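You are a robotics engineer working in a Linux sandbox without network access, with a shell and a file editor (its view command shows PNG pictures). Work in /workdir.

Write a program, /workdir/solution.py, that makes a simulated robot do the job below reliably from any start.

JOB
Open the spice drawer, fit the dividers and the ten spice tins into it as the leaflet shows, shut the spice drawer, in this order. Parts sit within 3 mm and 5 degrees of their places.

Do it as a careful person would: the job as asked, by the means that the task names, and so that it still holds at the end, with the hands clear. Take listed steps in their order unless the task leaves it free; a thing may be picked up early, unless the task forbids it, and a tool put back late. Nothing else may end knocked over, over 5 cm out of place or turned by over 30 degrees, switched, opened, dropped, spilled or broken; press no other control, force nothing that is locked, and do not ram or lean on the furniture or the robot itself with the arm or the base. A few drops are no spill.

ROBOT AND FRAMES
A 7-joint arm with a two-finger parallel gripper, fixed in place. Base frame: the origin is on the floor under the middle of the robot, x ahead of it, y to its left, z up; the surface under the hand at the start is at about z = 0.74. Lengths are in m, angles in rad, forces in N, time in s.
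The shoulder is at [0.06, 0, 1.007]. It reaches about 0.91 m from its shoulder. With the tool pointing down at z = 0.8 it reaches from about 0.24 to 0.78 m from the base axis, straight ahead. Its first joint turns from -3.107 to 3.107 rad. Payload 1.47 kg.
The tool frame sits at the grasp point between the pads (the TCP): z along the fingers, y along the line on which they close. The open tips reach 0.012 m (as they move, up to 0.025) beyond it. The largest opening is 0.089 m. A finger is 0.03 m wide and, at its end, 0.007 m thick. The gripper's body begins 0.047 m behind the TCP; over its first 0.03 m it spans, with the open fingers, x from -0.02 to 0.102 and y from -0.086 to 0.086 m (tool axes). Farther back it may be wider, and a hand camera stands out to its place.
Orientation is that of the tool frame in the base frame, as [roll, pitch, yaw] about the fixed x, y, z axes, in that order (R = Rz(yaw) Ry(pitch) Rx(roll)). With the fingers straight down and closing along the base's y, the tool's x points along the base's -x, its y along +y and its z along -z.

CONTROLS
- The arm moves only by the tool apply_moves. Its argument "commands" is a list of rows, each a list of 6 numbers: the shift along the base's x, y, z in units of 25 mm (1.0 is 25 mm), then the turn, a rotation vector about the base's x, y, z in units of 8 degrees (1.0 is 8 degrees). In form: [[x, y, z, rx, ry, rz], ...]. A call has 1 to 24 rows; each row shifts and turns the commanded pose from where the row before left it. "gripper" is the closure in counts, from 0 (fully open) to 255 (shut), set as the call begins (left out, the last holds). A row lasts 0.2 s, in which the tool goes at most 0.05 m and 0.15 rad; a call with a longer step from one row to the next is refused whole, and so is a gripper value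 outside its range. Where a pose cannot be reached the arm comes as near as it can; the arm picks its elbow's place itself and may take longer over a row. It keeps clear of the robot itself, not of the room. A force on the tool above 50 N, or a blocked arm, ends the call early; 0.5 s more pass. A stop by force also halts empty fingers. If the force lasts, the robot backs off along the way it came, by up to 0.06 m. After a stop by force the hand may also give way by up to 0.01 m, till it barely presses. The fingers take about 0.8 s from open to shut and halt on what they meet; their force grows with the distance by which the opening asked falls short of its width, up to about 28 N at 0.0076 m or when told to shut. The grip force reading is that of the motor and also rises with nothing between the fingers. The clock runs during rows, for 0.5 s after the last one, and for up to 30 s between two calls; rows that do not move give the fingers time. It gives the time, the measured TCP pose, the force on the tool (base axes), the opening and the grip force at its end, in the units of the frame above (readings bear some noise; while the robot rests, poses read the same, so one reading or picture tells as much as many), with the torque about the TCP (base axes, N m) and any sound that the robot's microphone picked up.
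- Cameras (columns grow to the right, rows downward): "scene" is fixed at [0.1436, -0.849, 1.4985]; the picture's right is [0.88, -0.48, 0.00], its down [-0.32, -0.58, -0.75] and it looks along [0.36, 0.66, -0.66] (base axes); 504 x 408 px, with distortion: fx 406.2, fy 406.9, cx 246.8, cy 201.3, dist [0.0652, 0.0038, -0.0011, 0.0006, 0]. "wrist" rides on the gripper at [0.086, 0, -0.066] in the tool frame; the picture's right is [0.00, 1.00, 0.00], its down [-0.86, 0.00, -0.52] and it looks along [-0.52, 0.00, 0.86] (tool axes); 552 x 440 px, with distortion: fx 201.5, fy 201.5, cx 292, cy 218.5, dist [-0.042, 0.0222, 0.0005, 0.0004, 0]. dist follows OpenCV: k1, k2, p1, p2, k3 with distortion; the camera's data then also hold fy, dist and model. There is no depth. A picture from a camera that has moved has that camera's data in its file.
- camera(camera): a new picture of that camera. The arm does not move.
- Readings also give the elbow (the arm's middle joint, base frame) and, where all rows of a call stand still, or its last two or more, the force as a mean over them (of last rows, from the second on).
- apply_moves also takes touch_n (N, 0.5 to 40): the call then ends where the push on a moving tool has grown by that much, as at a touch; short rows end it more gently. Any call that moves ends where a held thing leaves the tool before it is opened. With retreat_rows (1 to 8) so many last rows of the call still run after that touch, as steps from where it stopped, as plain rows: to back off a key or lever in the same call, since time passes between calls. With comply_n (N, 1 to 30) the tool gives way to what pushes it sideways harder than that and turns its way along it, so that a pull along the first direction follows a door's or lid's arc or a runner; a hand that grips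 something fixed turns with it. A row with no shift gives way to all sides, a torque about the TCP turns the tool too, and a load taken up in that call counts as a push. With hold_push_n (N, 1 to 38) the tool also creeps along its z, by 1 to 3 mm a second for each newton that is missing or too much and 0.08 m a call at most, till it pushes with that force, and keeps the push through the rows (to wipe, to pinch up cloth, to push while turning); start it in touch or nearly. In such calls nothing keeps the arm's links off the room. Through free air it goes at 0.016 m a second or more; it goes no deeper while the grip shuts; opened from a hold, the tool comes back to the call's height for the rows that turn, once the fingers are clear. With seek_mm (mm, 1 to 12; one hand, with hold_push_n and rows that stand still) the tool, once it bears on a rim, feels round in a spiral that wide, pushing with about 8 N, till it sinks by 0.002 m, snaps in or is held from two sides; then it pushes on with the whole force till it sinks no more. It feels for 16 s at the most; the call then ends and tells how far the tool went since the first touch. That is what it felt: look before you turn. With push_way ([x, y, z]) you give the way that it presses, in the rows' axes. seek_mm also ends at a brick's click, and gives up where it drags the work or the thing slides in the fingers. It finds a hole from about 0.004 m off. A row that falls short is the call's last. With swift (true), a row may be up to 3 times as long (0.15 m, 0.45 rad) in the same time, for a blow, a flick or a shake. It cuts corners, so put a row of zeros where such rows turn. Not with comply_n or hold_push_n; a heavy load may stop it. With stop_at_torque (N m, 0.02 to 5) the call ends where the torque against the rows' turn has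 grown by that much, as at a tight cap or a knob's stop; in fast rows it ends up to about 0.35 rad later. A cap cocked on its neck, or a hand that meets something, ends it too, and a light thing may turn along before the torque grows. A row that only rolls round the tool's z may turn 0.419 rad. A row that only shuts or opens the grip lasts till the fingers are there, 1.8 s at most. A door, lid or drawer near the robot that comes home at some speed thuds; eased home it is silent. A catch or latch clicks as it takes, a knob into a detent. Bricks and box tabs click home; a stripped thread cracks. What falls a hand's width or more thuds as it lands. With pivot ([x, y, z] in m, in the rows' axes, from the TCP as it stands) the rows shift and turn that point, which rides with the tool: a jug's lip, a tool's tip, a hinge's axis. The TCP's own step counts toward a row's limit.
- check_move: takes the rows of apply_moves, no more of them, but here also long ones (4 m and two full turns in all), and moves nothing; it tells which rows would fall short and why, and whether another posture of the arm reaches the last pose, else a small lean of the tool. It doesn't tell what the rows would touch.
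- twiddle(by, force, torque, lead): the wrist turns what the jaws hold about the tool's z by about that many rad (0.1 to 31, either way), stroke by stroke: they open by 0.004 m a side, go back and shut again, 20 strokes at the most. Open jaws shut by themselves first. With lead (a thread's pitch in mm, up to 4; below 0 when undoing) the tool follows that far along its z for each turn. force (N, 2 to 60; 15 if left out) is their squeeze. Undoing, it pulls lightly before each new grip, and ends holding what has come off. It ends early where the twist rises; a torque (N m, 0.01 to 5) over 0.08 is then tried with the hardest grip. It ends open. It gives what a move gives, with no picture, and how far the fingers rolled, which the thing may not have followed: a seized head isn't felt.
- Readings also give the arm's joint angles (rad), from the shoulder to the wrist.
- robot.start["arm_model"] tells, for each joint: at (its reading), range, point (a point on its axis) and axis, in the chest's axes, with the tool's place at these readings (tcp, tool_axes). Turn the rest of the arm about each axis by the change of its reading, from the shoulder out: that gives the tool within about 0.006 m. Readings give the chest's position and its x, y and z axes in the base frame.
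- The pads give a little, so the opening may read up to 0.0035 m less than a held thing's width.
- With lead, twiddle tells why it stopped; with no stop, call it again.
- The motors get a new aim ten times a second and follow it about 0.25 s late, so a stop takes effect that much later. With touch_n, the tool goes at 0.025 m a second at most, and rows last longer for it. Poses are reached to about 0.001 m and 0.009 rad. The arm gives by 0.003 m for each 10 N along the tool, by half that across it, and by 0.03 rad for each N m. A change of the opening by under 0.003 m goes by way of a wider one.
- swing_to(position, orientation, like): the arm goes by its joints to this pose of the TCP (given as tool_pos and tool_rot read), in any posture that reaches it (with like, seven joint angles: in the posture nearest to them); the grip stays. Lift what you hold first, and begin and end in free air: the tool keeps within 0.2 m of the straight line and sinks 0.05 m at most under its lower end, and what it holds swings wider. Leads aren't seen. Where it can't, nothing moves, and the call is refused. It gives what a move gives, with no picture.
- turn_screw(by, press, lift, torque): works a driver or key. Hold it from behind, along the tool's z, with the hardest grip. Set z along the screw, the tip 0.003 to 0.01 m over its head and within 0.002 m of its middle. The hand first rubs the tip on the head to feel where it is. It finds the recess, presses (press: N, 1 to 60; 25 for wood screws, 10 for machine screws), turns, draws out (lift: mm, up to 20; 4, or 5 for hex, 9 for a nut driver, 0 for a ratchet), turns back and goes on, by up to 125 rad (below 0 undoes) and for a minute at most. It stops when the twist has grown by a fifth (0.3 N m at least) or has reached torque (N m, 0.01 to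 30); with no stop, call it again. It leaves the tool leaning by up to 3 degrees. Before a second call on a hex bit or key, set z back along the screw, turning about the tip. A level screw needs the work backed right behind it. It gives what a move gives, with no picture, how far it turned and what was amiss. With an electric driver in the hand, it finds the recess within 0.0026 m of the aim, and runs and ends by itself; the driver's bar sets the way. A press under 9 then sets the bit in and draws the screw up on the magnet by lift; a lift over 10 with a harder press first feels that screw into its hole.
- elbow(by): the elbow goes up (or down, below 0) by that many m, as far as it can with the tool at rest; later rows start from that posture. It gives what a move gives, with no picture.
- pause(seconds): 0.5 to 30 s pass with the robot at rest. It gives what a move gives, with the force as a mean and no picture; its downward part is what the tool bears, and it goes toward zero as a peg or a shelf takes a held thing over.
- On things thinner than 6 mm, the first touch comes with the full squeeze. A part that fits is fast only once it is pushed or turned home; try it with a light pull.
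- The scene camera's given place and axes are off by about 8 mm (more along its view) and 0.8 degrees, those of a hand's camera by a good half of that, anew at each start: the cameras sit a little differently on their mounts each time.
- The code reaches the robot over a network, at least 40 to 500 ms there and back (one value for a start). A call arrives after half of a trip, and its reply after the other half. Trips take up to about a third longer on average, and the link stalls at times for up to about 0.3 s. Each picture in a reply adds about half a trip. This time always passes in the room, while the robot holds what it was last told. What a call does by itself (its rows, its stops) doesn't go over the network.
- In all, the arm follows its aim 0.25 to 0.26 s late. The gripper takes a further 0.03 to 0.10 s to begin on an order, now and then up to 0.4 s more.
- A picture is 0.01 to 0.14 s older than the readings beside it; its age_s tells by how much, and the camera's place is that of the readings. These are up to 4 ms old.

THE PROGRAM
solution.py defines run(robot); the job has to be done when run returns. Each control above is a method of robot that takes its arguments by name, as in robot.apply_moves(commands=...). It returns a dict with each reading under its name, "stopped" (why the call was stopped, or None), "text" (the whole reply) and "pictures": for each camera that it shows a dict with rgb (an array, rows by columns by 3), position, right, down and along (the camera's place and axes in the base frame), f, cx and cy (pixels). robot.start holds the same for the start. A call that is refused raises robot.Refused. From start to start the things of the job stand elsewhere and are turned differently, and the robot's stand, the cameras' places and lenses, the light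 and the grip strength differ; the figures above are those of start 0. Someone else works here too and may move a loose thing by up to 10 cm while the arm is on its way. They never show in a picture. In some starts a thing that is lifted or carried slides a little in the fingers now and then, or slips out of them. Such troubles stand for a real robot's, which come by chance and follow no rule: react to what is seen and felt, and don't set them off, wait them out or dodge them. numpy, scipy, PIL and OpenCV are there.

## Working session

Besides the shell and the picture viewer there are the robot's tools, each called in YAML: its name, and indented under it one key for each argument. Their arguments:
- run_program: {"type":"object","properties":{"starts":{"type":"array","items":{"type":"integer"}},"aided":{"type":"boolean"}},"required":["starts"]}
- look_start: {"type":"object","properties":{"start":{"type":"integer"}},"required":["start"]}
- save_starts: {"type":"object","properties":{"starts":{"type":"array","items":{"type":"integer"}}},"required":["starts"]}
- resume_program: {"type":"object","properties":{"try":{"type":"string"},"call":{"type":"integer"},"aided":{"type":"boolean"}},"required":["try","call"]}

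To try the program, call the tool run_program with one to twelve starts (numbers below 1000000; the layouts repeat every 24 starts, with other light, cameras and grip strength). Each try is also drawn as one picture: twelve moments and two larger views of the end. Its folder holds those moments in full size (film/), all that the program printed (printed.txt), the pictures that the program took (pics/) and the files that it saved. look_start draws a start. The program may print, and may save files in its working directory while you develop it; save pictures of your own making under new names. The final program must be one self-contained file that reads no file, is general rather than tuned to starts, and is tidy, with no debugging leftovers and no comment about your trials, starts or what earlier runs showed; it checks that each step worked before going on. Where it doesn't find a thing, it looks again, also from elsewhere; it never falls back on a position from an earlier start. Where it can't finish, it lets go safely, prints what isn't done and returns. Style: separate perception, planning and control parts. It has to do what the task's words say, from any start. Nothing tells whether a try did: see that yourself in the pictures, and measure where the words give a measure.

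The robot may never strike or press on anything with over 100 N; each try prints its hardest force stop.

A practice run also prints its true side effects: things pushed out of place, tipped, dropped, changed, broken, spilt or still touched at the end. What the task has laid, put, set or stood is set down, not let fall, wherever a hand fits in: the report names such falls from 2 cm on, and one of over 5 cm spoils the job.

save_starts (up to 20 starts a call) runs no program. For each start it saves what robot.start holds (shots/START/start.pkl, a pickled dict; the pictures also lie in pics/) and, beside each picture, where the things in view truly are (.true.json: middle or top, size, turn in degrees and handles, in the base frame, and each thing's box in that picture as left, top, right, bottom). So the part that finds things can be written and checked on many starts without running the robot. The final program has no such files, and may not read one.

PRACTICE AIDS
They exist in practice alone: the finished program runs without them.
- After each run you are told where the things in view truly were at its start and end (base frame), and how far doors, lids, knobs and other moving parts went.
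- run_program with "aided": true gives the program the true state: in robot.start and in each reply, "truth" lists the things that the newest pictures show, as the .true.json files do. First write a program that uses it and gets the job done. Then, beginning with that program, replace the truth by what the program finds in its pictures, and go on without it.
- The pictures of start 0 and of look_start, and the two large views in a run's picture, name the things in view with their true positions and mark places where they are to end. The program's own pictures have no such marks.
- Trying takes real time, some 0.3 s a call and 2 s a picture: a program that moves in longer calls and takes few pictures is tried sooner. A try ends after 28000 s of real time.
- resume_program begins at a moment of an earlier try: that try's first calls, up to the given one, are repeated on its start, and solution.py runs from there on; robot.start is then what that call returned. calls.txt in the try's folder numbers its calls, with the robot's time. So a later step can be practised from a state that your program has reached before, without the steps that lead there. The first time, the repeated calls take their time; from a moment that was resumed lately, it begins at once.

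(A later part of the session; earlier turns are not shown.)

```bash
cd /workdir && cat src/d_control.py && cat src/z_dev.py
```

```text
# ======================================================================================
# Control
# ======================================================================================

class Slipped(Exception):
    """The part has left the fingers."""


class Unfinished(Exception):
    """The job cannot go on."""


class Arm:
    """The arm, its gripper and its cameras. A stride is the way that the tool goes in one row."""
    BRISK, LADEN, SLOW, CREEP = 0.047, 0.036, 0.01, 0.002
    REST = [0.0] * 6

    def __init__(self, robot):
        self.robot, self.state = robot, robot.start
        self.camera = Camera()
        self.on_tool = self.pose.inverse() @ View(robot.start["pictures"]["wrist"], self.camera).given
        self.aim = self.pose    # the commanded pose, from which rows are counted
        self.gripped = None     # the width of what the fingers hold

    @property
    def pose(self):
        return Pose(np.array(self.state["tool_pos"], float), Rotation.from_euler("xyz", self.state["tool_rot"]).as_matrix())

    @property
    def opening(self):
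        return self.state["width"]

    @property
    def force(self):
        return np.array(self.state["wrist_force"], float)

    @property
    def torque(self):
        return np.array(self.state["wrist_torque"], float)

    def look(self):
        return View(self.robot.camera(camera="wrist")["pictures"]["wrist"], self.camera, self.on_tool, self.opening)

    def look_at_scene(self):
        return View(self.robot.camera(camera="scene")["pictures"]["scene"], Camera())

    def send(self, rows, **options):
        """Run rows; tells whether they were stopped early."""
        for first in range(0, len(rows), 24):
            self.state = self.robot.apply_moves(commands=rows[first:first + 24], **options)
            if self.state["stopped"] is not None:
                return True
        return False

    def track_aim(self, aim):
        """The tool wavers round its commanded pose; the larger a miss, the more it counts as a change of that pose."""
        shift, tilt = self.pose.p - aim.p, turn_vector(self.pose.R @ aim.R.T)
        if np.linalg.norm(self.force) > 2.5 and np.linalg.norm(shift) < 0.005:
            self.aim = aim
        else:
            self.aim = Pose(aim.p + shift * min(1, np.linalg.norm(shift) / 0.005),
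                            turn(tilt * min(1, np.linalg.norm(tilt) / 0.035)) @ aim.R)

    def move(self, goals, stride=None, touch=None, opening=None):
        """Go through these poses in turn; tells whether the move was stopped early."""
        stride = stride or (self.LADEN if self.gripped else self.BRISK)
        rows, here, way = [], self.aim, unit(goals[-1].p - self.aim.p)
        for goal in goals:
            if np.linalg.norm(goal.p - here.p) < 0.004 and goal is not goals[-1] and np.allclose(goal.R, here.R, atol=0.02):
                continue
            rows += [self.REST] if rows else []
            for pose in way_between(here, goal, stride):
                rows.append([*((pose.p - here.p) / 0.025).tolist(), *(turn_vector(pose.R @ here.R.T) / np.radians(8)).tolist()])
                here = pose
        options = {} if touch is None else {"touch_n": touch}
        if opening is not None:
            options["gripper"] = self.counts(opening)
        stopped = self.send(rows, **options)
        if self.gripped and stopped and touch is None:
            self.send([self.REST] * 2)
        self.track_aim(here.shifted(way * (way @ (self.pose.p - here.p))) if stopped else here)
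        if self.gripped and self.opening < self.gripped - 0.003:
            self.gripped = None
            raise Slipped
        return stopped

    def settle(self, goal, tolerance, marks=((0, 0, 0),), tries=4):
        """Correct the pose till these points in the tool's frame are over their places; gives the miss left."""
        for attempt in range(tries + 1):
            miss = np.linalg.norm((self.pose.world(marks) - goal.world(marks)) * (1, 1, 0.4), axis=1).max()
            if miss < tolerance or attempt == tries:
                return miss
            self.move([goal])

    def swing(self, point):
        """Go by the joints to a high point, with the hand upright and the elbow up."""
        tool = hand_pose(point, bearing(point) + np.pi)
        self.state = self.robot.swing_to(position=tool.p.tolist(), orientation=Rotation.from_matrix(tool.R).as_euler("xyz").tolist(),
                                         like=[float(bearing(point)), -0.2, 0.0, 1.9, 0.0, 1.4, 0.0])
        self.track_aim(tool)

    @staticmethod
    def counts(opening):
        return int(np.clip(round(255 * (1 - opening / FULL_OPENING)), 0, 255))

    def open(self, opening):
        self.gripped = None
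        self.send([self.REST], gripper=self.counts(opening))

    def squeeze(self, width):
        """Shut the fingers; tells whether they hold something of about this width."""
        self.send([self.REST], gripper=255)
        holds = width - 0.0035 < self.opening < width + 0.003
        self.gripped = self.opening if holds else None
        return holds


# ---------------- development wrapper (not part of the final program) ----------------
import pickle, time, traceback, os
np.set_printoptions(suppress=True, precision=1, linewidth=220)
REC = []
def log(*a):
    with open('dev.txt', 'a') as f: print(*a, file=f)
class Recorder:
    def __init__(s, robot):
        s.r, s.start, s.Refused, s.n = robot, robot.start, robot.Refused, 0
        s.truth = robot.start.get('truth', [])
        s.f = open('rec.pkl', 'wb'); s.dump('start', {}, robot.start)
    def dump(s, name, k, r):
        r = dict(r)
        if r.get('pictures'):
            r['pictures'] = {c: {**p, 'rgb': cv2.imencode('.png', np.asarray(p['rgb'], np.uint8))[1]} for c, p in r['pictures'].items()}
        pickle.dump((name, k, r), s.f); s.f.flush()
    def __getattr__(s, name):
        def call(**k):
            r = getattr(s.r, name)(**k); s.n += 1; s.dump(name, k, r)
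            s.truth = r.get('truth', s.truth)
            return r
        return call
def instrument(rec):
    def short(x):
        if isinstance(x, Pose): return f"P{x.p*1e3}y{np.degrees(x.yaw):.1f}"
        if isinstance(x, (View, np.ndarray, partial)) or callable(x): return '.'
        if isinstance(x, (list, tuple)): return '[' + ','.join(short(y) for y in x[:4]) + ']'
        if isinstance(x, float): return f'{x:.4f}'
        return str(x)
    depth = [0]
    def trace(cls, name):
        f = getattr(cls, name)
        def g(self, *a, **k):
            log(f"{'  '*depth[0]}> {name} {' '.join(short(x) for x in a)} #{rec.n}"); depth[0] += 1
            try: r = f(self, *a, **k)
            finally: depth[0] -= 1
            if r is not None and not isinstance(r, View): log(f"{'  '*depth[0]}< {name} {short(r)}")
            return r
        setattr(cls, name, g)
    for name, f in list(vars(Job).items()):
        if callable(f) and name not in ('__init__', 'loose_tins', 'rise', 'travel', 'keep_drawer_open'): trace(Job, name)
    move = Arm.move
    def logged_move(self, goals, stride=None, touch=None, opening=None):
        try: return move(self, goals, stride, touch, opening)
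        finally:
            g, s = goals[-1], self.state
            held = ''
            if self.gripped and rec.truth:
                t = min(rec.truth, key=lambda t: np.linalg.norm(self.pose.p - t['centre']))
                held = f" {t['name']} in tool {self.pose.local(t['centre'])*1e3} tilt {t.get('tilt')}"
            log(f"{'  '*depth[0]}#{rec.n} t{s['time']:.0f} to {g.p*1e3} err {(self.pose.p-g.p)*1e3} {np.degrees(turn_vector(self.pose.R@g.R.T))} F{s['wrist_force']} T{s['wrist_torque']} w{s['width']*1e3:.1f}"
                f" q3 {s['joint angles'][2]:.2f} q7 {s['joint angles'][6]:.2f}{held} {'STOP '+s['stopped'][:90] if s['stopped'] else ''}")
    Arm.move = logged_move
    def watch(name, show):
        f = globals()[name]
        def g(*a, **k):
            t = time.process_time(); r = f(*a, **k); log(f"{'  '*depth[0]}= {name} {show(r, a)} ({time.process_time()-t:.1f}s)"); return r
        globals()[name] = g
    def off(p, word):
        L = [t for t in rec.truth if word in t['name']]
        if not L: return f'{p.p*1e3}'
        return f"err{(p.p-min(L, key=lambda t: np.linalg.norm(p.p-t['centre']))['centre'])*1e3}"
    watch('search_cabinet', lambda r, a: f'{short(r[0])} {r[1]:.2f}')
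    watch('calibrate', lambda r, a: f"{short(r[0])} slide {r[1]*1e3:.1f} sup {r[2].support:.2f} cam {a[0][0].camera.error*1e3} true {[(t['handles'], t['now']) for t in rec.truth if 'handles' in t]}")
    watch('read_plan', lambda r, a: r)
    watch('locate_rack', lambda r, a: f'{short(r[0])} {r[1]:.2f}')
    watch('locate_tins', lambda r, a: ' '.join(f'{n} {off(p, n)}' for n, p in r.items()))
    watch('measure_slide', lambda r, a: f"{r[0]*1e3:.2f} sup {r[1].support:.2f} n {r[1].count} true {[t['now'] for t in rec.truth if 'now' in t]}")
    watch('fit_held', lambda r, a: f"moved {a[1].local(r[0].p)*1e3} {np.degrees(turn_vector(a[1].R.T@r[0].R))} sup {r[1].support:.2f} {off(r[0], '')}")
    watch('fit_standing_divider', lambda r, a: f"moved {a[1].local(r[0].p)*1e3} {np.degrees(wrap(r[0].yaw-a[1].yaw)):.1f} sup {r[1].support:.2f} {off(r[0], 'divider')}")
    watch('plan_rack_place', lambda r, a: short(r))
    watch('tins_to_move', lambda r, a: r)
final_run = run
def plain(x):
    if isinstance(x, Pose): return ('Pose', x.p.tolist(), x.R.tolist())
    if isinstance(x, np.ndarray): return ('array', x.tolist())
    if isinstance(x, dict): return {k: plain(v) for k, v in x.items()}
    if isinstance(x, np.floating): return float(x)
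    return x
def unplain(x):
    if isinstance(x, tuple) and x and x[0] == 'Pose': return Pose(np.array(x[1]), np.array(x[2]))
    if isinstance(x, tuple) and x and x[0] == 'array': return np.array(x[1])
    if isinstance(x, dict): return {k: unplain(v) for k, v in x.items()}
    return x
def dump_state(job, n):
    st = dict(world=plain(vars(job.world)), plan=job.plan, rack_home=plain(job.rack_home), error=plain(job.arm.camera.error), on_tool=plain(job.arm.on_tool), aim=plain(job.arm.aim), n=n)
    with open(f'state_{n}.txt', 'w') as f: f.write(repr(st))
def log_parts(job, rec, tag):
    w = job.world
    for t in rec.truth:
        if 'divider' in t['name'] or 'tin' in t['name']: log(tag, t['name'], w.drawer.local(t['centre'])*1e3, t.get('tilt'), round(t.get('yaw', 0)-np.degrees(w.cabinet.yaw), 1))
def run(robot):
    rec = Recorder(robot); instrument(rec); REC.append(rec)
    shut = Job.shut_drawer
    def shut_drawer(self):
        if rec.truth: self.look_from(-0.09, 0, 0.97, np.pi); log_parts(self, rec, 'FINAL')
        shut(self)
    Job.shut_drawer = shut_drawer
    for name in ('open_drawer', 'fit_divider', 'fit_tin', 'shut_drawer', 'return_rack'):
        def saving(self, *a, f=getattr(Job, name)): dump_state(self, rec.n); return f(self, *a)
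        setattr(Job, name, saving)
    try:
        if STATE is None: final_run(rec)
        else:
            st = unplain(STATE); rec.n = st['n']
            rec.start = {**rec.start, **robot.apply_moves(commands=[[0.0] * 6])}
            rec.start['pictures'] = {c: robot.camera(camera=c)['pictures'][c] for c in ('wrist', 'scene')}; rec.n += 3
            job = Job(rec); job.world = World(**st['world']); job.plan, job.rack_home = st['plan'], st['rack_home']
            job.arm.camera.error, job.arm.on_tool = st['error'], st['on_tool']
            if 'aim' in st: job.arm.aim = st['aim']
            experiment(job, rec)
    except Exception: print(traceback.format_exc()[-1500:])
    print('calls', rec.n)
```

```bash
cd /workdir && cat src/e_job.py
```

```text
# ======================================================================================
# The job
# ======================================================================================

# Where the hand looks from, in the cabinet's frame: x, y, z and the yaw of its camera.
CABINET_VIEWS = [(-0.02, -0.14, 1.02, np.pi / 2), (0.0, 0.0, 1.0, np.pi), (-0.02, 0.14, 1.02, -np.pi / 2)]
LEAFLET_VIEWS = [(-0.03, 0.29, 1.0, -np.pi / 2), (0.02, 0.24, 0.97, -np.pi / 2), (0.0, 0.15, 1.0, np.pi / 2)]
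TIN_VIEWS = [(-0.09, -0.06, 1.0, np.pi), (-0.06, -0.38, 1.0, 2.5), (0.06, -0.36, 1.0, np.pi / 2)]
DRAWER_VIEWS = [(-0.07, -0.03, 0.94, -np.pi / 2), (-0.09, 0.0, 0.93, np.pi), (-0.07, 0.03, 0.94, np.pi / 2)]


class Job:
    def __init__(self, robot):
        self.arm, self.world = Arm(robot), World()
        self.first_scene = View(robot.start["pictures"]["scene"], Camera())
        self.plan = None            # the tins' names, cell by cell
        self.rack_home = None       # where the rack stood, while it is out of the drawer's way
        self.shut_views = []

    # ---- Getting about ----

    def travel(self, goal, opening=None, load=np.zeros((0, 3)), without=()):
        arm = self.arm
        route = plan_route(arm.aim, goal, max(arm.opening, opening or 0), self.world.obstacles(without), load)
        if arm.move(route, opening=opening):
            raise Unfinished("the arm met something on its way")
        if np.linalg.norm(arm.pose.p - route[-1].p) > 0.012:
            arm.move(route[-1:])

    def rise(self, by, stride=None):
        self.arm.move([drawn_in(self.arm.aim.shifted(by * Z))], stride)

    def go_home(self):
        self.arm.move([drawn_in(self.arm.pose.at_height(max(self.arm.pose.p[2], 1.04)))])
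        self.arm.swing(self.world.cabinet.world((-0.17, 0.05, 1.1)))

    def look_from(self, x, y, z, yaw):
        cabinet = self.world.cabinet
        self.travel(viewpoint(cabinet.world((x, y, z)), cabinet.yaw + yaw), None if self.arm.gripped else FULL_OPENING)
        return self.arm.look()

    def take(self, grasp, width, opening, tolerance=0.0015):
        """Come down round a part and grip it; tells whether it is held."""
        arm = self.arm
        arm.move([grasp.shifted(0.03 * Z)], opening=opening)
        arm.settle(grasp.shifted(0.03 * Z), 0.0025, tries=2)
        arm.move([grasp], touch=4)
        if arm.pose.p[2] < grasp.p[2] + 0.004:
            arm.settle(grasp, tolerance, tries=2)
            if arm.squeeze(width):
                return True
            arm.open(opening)
        self.rise(HOVER)
        return False

    # ---- Finding things ----

    def find_cabinet(self):
        """Find the cabinet from afar, then measure it, and the wrist camera's mount, from three sides."""
        world, views = self.world, [self.first_scene]
        for _ in range(3):
            world.cabinet, score = search_cabinet(views)
            self.go_home()
            if score < 0.7:
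                world.cabinet, _ = search_cabinet([self.arm.look_at_scene()])
            self.shut_views = [self.look_from(*spot) for spot in CABINET_VIEWS]
            rough, _ = search_cabinet(self.shut_views, world.cabinet)
            world.cabinet, _, fit = calibrate(self.shut_views, [], rough, 0.0, (10, 7, 5, 4, 3, 2, 2))
            if fit.support > 0.6:
                world.white = table_colour(self.shut_views, world.cabinet, 0.0)
                return
            self.arm.camera.error, views = np.zeros(6), []
            for angle in np.radians([-60, -15, 30, 75]):
                self.arm.move([drawn_in(self.arm.pose.at_height(1.15))])
                self.arm.swing(SHOULDER + 0.55 * heading(angle) + 0.15 * Z)
                views.append(self.arm.look())
        raise Unfinished("the spice drawer was not found")

    def read_leaflet(self):
        for spot in LEAFLET_VIEWS:
            view = self.look_from(*spot)
            if self.world.rack is None:
                self.spot_rack(view)
            self.plan = read_plan(view, self.world.cabinet, self.world.white)
            if self.plan:
                return
        raise Unfinished("the leaflet could not be read")

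    def spot_rack(self, view, near=None):
        """Look for the rack in a view, on the cabinet's left or near a guess; tells whether it is there."""
        world = self.world
        if near is None:
            plane, yaws = Plane(world.cabinet, (-0.42, 0.3), (-0.1, 0.65), 0.003), world.cabinet.yaw + np.radians(np.arange(-60, 61, 2))
        else:
            plane, yaws = Plane(near, (-0.2, 0.2), (-0.2, 0.2), 0.002), near.yaw + np.radians(np.arange(-14, 15, 2))
        rack, score = locate_rack(view, plane, yaws, world.racked, world.white, world.hiders())
        if score > 0.4:
            world.rack = rack
        return score > 0.4

    def find_rack(self):
        for spot in [(-0.1, 0.3, 1.02, np.pi), *LEAFLET_VIEWS]:
            if self.spot_rack(self.look_from(*spot)):
                return
        raise Unfinished("the rack with the dividers was not found")

    def find_tins(self, names):
        """Look over the table till these tins are all found."""
        world, views = self.world, []
        plane = Plane(world.cabinet.at_height(TABLE_Z + TIN_HEIGHT), (TABLE_X[0] - 0.02, 0.38), (TABLE_Y[0] - 0.02, TABLE_Y[1]), 0.002)
        further = [(-0.1, 0.3, 1.0, np.pi)], [(-0.12, -0.2, 0.95, np.pi / 2), (-0.15, -0.5, 0.95, 2.3)], [(0.12, -0.3, 0.98, 1.2)]
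        for spots in (TIN_VIEWS, *further):
            views += [self.look_from(*spot) for spot in spots]
            found = locate_tins(views, plane, names, world.white, world.hiders(names) + world.rack_solids())
            world.tins.update(found)
            if len(found) == len(names):
                return
        raise Unfinished("no sight of: " + ", ".join(name for name in names if name not in found))

    def spot_tin(self, name, within):
        """Look for a tin near where it is thought to be; tells whether it is there."""
        world = self.world
        plane = Plane(world.tins[name].shifted(TIN_HEIGHT / 2 * Z), (-within, within), (-within, within), 0.0015)
        found = locate_tins([self.arm.look()], plane, [name], world.white, world.hiders([name]))
        world.tins.update(found)
        return bool(found)

    def loose_tins(self):
        return [name for name in TIN_COLOURS if name not in self.world.tins or not self.world.in_tray(name)]

    def check_slide(self, view, solids=()):
        world = self.world
        fits = [measure_slide(view, world.cabinet, world.slide + more, [*world.tin_solids(), *solids]) for more in (0, -0.006, -0.012)]
        slide, fit = max(fits, key=lambda pair: pair[1].support)
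        if fit.support > 0.5:
            world.move_drawer(slide)

    # ---- The rack ----

    def drag_rack(self, goal):
        arm, world = self.arm, self.world
        for _ in range(5):
            self.travel(rack_grasp(world.rack).shifted(0.1 * Z), RIB_PAIR + 0.011)
            expected = world.rack
            if not self.spot_rack(arm.look(), expected):
                self.find_rack()
            elif np.linalg.norm(world.rack.world((0, 0.1, 0)) - goal.world((0, 0.1, 0))) + np.linalg.norm(world.rack.p - goal.p) < 0.01:
                return
            elif np.linalg.norm(world.rack.p - expected.p) < 0.015 and self.take(rack_grasp(world.rack), RIB_PAIR, RIB_PAIR + 0.011):
                held = arm.pose.inverse() @ world.rack
                try:
                    arm.move([goal @ held.inverse()], arm.SLOW, touch=12)
                    arm.settle(goal @ held.inverse(), 0.002, tries=1)
                except Slipped:
                    pass
                world.rack = Pose.upright(*(arm.pose @ held).p[:2], 0, (arm.pose @ held).yaw)
                arm.open(RIB_PAIR + 0.011)
        raise Unfinished("the rack could not be moved")

    def make_way(self):
        """Move the rack and the tins out of the drawer's way, and look that it is clear."""
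        world = self.world
        for _ in range(4):
            place = plan_rack_place(world)
            if place is None:
                raise Unfinished("there is no room for the rack beside the open drawer")
            in_way, rack_stays = tins_to_move(world), np.allclose(place.p, world.rack.p) and np.allclose(place.R, world.rack.R)
            if rack_stays and not in_way:
                return
            if not rack_stays:
                self.rack_home = self.rack_home or world.rack
                self.drag_rack(place)
            for name in in_way:
                self.park_tin(name)
            self.find_tins(list(TIN_COLOURS))
        raise Unfinished("the drawer's way could not be cleared")

    def return_rack(self):
        if self.rack_home is not None:
            self.drag_rack(self.rack_home)

    # ---- The drawer ----

    def slide_drawer(self, slide):
        """Take the handle, bring the drawer near one end of its travel and ease it against the stop."""
        arm, world = self.arm, self.world
        grasp = handle_grasp(world)
        self.travel(grasp.shifted(0.09 * Z), HANDLE_OPENING)
        if not self.take(grasp, 2 * HANDLE_RADIUS, HANDLE_OPENING, 0.002):
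            return
        start, before, outward = arm.aim, world.slide, -world.cabinet.R[:, 0]
        beyond = 0.004 if slide else -0.004
        try:
            arm.move([start.shifted((slide - before - 2 * beyond) * outward)], touch=10)
            arm.move([start.shifted((slide - before + beyond) * outward)], arm.CREEP / 2, touch=5)
        except Slipped:
            pass
        world.move_drawer(float(np.clip(before + (arm.pose.p - start.p) @ outward, 0, TRAVEL)))
        arm.open(HANDLE_OPENING)
        self.rise(0.09)

    def open_drawer(self):
        world = self.world
        for _ in range(3):
            self.slide_drawer(TRAVEL)
            if world.slide > TRAVEL - 0.01:
                views = [self.look_from(*spot) for spot in DRAWER_VIEWS]
                world.cabinet, slide, fit = calibrate(self.shut_views, views, world.cabinet, world.slide, (6, 4, 3, 2, 2), world.tin_solids())
                world.move_drawer(slide)
                if fit.support > 0.6 and slide > TRAVEL - 0.005:
                    return
        raise Unfinished("the drawer did not open")

    def keep_drawer_open(self):
        if self.world.slide < TRAVEL - 0.006:
            self.slide_drawer(TRAVEL)

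    def shut_drawer(self):
        world = self.world
        for _ in range(3):
            self.slide_drawer(0.0)
            self.check_slide(self.look_from(-0.06, 0.0, 0.93, -np.pi / 2))
            if world.slide < 0.002:
                return
        raise Unfinished("the drawer did not shut")

    # ---- The dividers ----

    def take_divider(self, slot):
        """Grip the divider in a slot of the rack; gives its pose in the tool's frame, or None."""
        arm, world, length = self.arm, self.world, self.world.racked[slot]
        planned = racked_grasp(world, slot)
        if planned is None:
            raise Unfinished("a divider cannot be grasped")
        self.travel(planned.shifted(HOVER * Z), DIVIDER_OPENING)
        view, expected = arm.look(), rack_slot(world.rack, slot)
        if not self.spot_rack(view, world.rack):
            self.find_rack()
            return None
        pose, fit = fit_standing_divider([wood_view(view, world.white)], rack_slot(world.rack, slot), length, world.hiders())
        if fit.support < 0.7 or np.linalg.norm(pose.p - expected.p) > 0.008 or abs(wrap(pose.yaw - expected.yaw)) > 0.1:
            return None
        grasp = pose @ expected.inverse() @ planned
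        if not self.take(grasp, THICK, DIVIDER_OPENING):
            return None
        return arm.pose.inverse() @ Pose.upright(*pose.p, hand_angles(arm.pose)[0])

    def see_held_divider(self, held, length):
        view = self.arm.look()
        pose, fit = fit_held(wood_view(view, self.world.white), view.tool @ held, partial(divider_outline, length),
                             partial(divider_solid, length=length))
        self.check_slide(view, [divider_solid(pose, length)])
        return view.tool.inverse() @ pose if fit.support > 0.6 else held

    def caught_end(self, held):
        """Press lightly on the held divider; gives the way along it to the end that rests on something."""
        arm = self.arm
        arm.move([arm.aim.shifted(-0.001 * Z)])
        pose = arm.pose @ held
        torque = arm.torque + np.cross(arm.pose.p - pose.p, arm.force)
        return pose.R[:, 0] * np.sign(np.cross(pose.R[:, 0], Z) @ torque)

    def insert_divider(self, index, held):
        """Ease the held divider in between the tray's walls and push it down its guides; tells whether it is down."""
        arm, world = self.arm, self.world
        place, length = divider_places(world.drawer)[index]
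        self.travel(place.at_height(PANEL_Z[1] + HIGH / 2 + 0.008) @ held.inverse(), load=divider_solid(held, length).surface())
        held, aside = self.see_held_divider(held, length), np.zeros(3)

        def lower(foot, stride=None, touch=None):
            goal = divider_places(world.drawer)[index][0].shifted(aside).at_height(foot + HIGH / 2)
            return arm.move([goal @ held.inverse()], stride, touch)

        for _ in range(8):
            lower(TRAY_TOP + 0.004, touch=3)
            if lower(TRAY_TOP - 0.004, 0.0008, 1.8):
                aside = aside - 0.0009 * self.caught_end(held)
            else:
                foot = np.inf
                while (arm.pose @ held).p[2] - HIGH / 2 < foot - 0.002 and foot > TRAY_FLOOR + 0.002:
                    foot = (arm.pose @ held).p[2] - HIGH / 2
                    lower(TRAY_FLOOR - 0.005, 0.003, 7)
                if foot < TRAY_FLOOR + 0.012:
                    return True
            arm.move([arm.aim.at_height(max(arm.aim.p[2] + 0.003, TRAY_TOP + 0.004 + held.p[2] + HIGH / 2))], arm.SLOW)
        return False

    def divider_seated(self, index):
        world = self.world
        place, length = divider_places(world.drawer)[index]
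        pose, fit = fit_standing_divider([wood_view(self.arm.look(), world.white)], place, length, world.hiders())
        return fit.support > 0.6 and np.linalg.norm(pose.p - place.p) < 0.003

    def fit_divider(self, index):
        arm, world = self.arm, self.world
        for _ in range(8):
            self.keep_drawer_open()
            slot = max(world.racked)
            held = self.take_divider(slot)
            if held is None:
                continue
            del world.racked[slot]
            try:
                self.rise(0.025, arm.SLOW)
                if not self.insert_divider(index, held):
                    break
            except Slipped:
                break
            arm.open(DIVIDER_RELEASE)
            self.rise(0.07)
            if self.divider_seated(index):
                world.fitted.add(index)
                return
            break
        raise Unfinished("a divider could not be fitted")

    # ---- The tins ----

    def take_tin(self, name, choose_grasp):
        """Follow a tin to where it is now and grip it; gives its pose in the tool's frame, or None if no grasp suits."""
        arm, world = self.arm, self.world
        for _ in range(8):
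            planned, expected = choose_grasp(world, name), world.tins[name]
            if planned is None:
                return None
            self.travel(planned.shifted(HOVER * Z), TIN_OPENING)
            if not self.spot_tin(name, 0.15):
                self.find_tins(self.loose_tins())
                continue
            moved = world.tins[name].p - expected.p
            if np.linalg.norm(moved) > 0.006:
                continue
            if self.take(planned.shifted(moved), 2 * TIN_RADIUS, TIN_OPENING):
                return arm.pose.inverse() @ Pose.upright(*world.tins[name].p, hand_angles(arm.pose)[0])
            self.find_tins(self.loose_tins())
        raise Unfinished(f"the {name} tin could not be gripped")

    def set_tin_down(self, name, tool, held, tolerance):
        """Lower the held tin till it stands and let go; tells whether it reached the height of its place."""
        arm = self.arm
        foot = held.world([(0, 0, -TIN_HEIGHT / 2)])
        if not arm.move([tool.shifted(0.005 * Z)], touch=3):
            arm.settle(tool.shifted(0.004 * Z), tolerance, foot)
            arm.move([arm.aim.at_height(tool.p[2] - 0.004)], arm.CREEP, touch=2.5)
        if arm.pose.p[2] > tool.p[2] + 0.014:
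            return False
        self.world.tins[name] = Pose.upright(*(arm.pose @ held).p[:2], (tool @ held).p[2])
        arm.open(TIN_RELEASE)
        self.rise(HOVER)
        return True

    def park_tin(self, name):
        """Move a tin to a free place on the table, if the hand can get at it."""
        world = self.world
        held = self.take_tin(name, any_tin_grasp)
        try:
            while held is not None:
                tool = plan_parking(world, name, held)
                if tool is None:
                    raise Unfinished(f"there is no room for the {name} tin")
                self.travel(tool.shifted(0.025 * Z), load=tin_solid(held).surface(), without=[name])
                if self.set_tin_down(name, tool, held, 0.002):
                    return
                self.find_tins([other for other in self.loose_tins() if other != name])
        except Slipped:
            self.find_tins(self.loose_tins())

    def place_tin(self, name, cell, held):
        arm, world = self.arm, self.world
        above = cell_place(world.drawer, cell).at_height(PANEL_Z[1] + TIN_HEIGHT / 2)
        self.travel(above @ held.inverse(), load=tin_solid(held).surface(), without=[name])
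        for _ in range(3):
            view = arm.look()
            pose, fit = fit_held(view, view.tool @ held, tin_outline)
            held = view.tool.inverse() @ pose if fit.support > 0.5 else held
            self.check_slide(view, [tin_solid(pose)])
            tool = cell_place(world.drawer, cell) @ held.inverse()
            arm.move([tool.shifted(0.048 * Z)])
            if self.set_tin_down(name, tool, held, 0.001):
                return
            arm.move([above @ held.inverse()])
        raise Unfinished(f"the {name} tin does not go into its cell")

    def tin_miss(self, name, cell):
        return np.linalg.norm(self.world.tins[name].p - cell_place(self.world.drawer, cell).p)

    def fit_tin(self, name, cell):
        world = self.world
        for _ in range(8):
            self.keep_drawer_open()
            held = self.take_tin(name, partial(upright_tin_grasp, depth=CELL_GRIP))
            if held is None:
                self.park_tin(name)
                continue
            try:
                self.place_tin(name, cell, held)
            except Slipped:
                self.find_tins(self.loose_tins())
                continue
            if self.spot_tin(name, 0.045) and self.tin_miss(name, cell) < 0.0018:
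                return
        raise Unfinished(f"the {name} tin could not be fitted")

    # ---- The whole ----

    def survey(self):
        self.find_cabinet()
        self.read_leaflet()
        if self.world.rack is None:
            self.find_rack()
        self.find_tins(list(TIN_COLOURS))

    def fit_dividers(self):
        for index in range(5):
            self.fit_divider(index)

    def fit_tins(self):
        for cell, name in enumerate(self.plan):
            self.fit_tin(name, cell)

    def withdraw(self):
        """Set down whatever is still held, and take the hand away."""
        arm = self.arm
        if arm.gripped:
            width, arm.gripped = arm.gripped, None
            arm.move([arm.pose.at_height(TABLE_Z + 0.03)], touch=3)
            arm.open(width + 0.01)
        arm.move([drawn_in(arm.pose.at_height(max(arm.pose.p[2], 1.03)))])


def run(robot):
    job = Job(robot)
    steps = [("look over the table", job.survey), ("clear the drawer's way", job.make_way), ("open the drawer", job.open_drawer),
             ("fit the dividers", job.fit_dividers), ("fit the tins", job.fit_tins), ("shut the drawer", job.shut_drawer),
             ("put the rack back", job.return_rack)]
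    try:
        while steps:
            steps[0][1]()
            print("Done:", steps.pop(0)[0])
    except (Unfinished, robot.Refused) as trouble:
        print(f"Stopped, as {trouble}. Not done:", "; ".join(step for step, _ in steps))
    job.withdraw()
```

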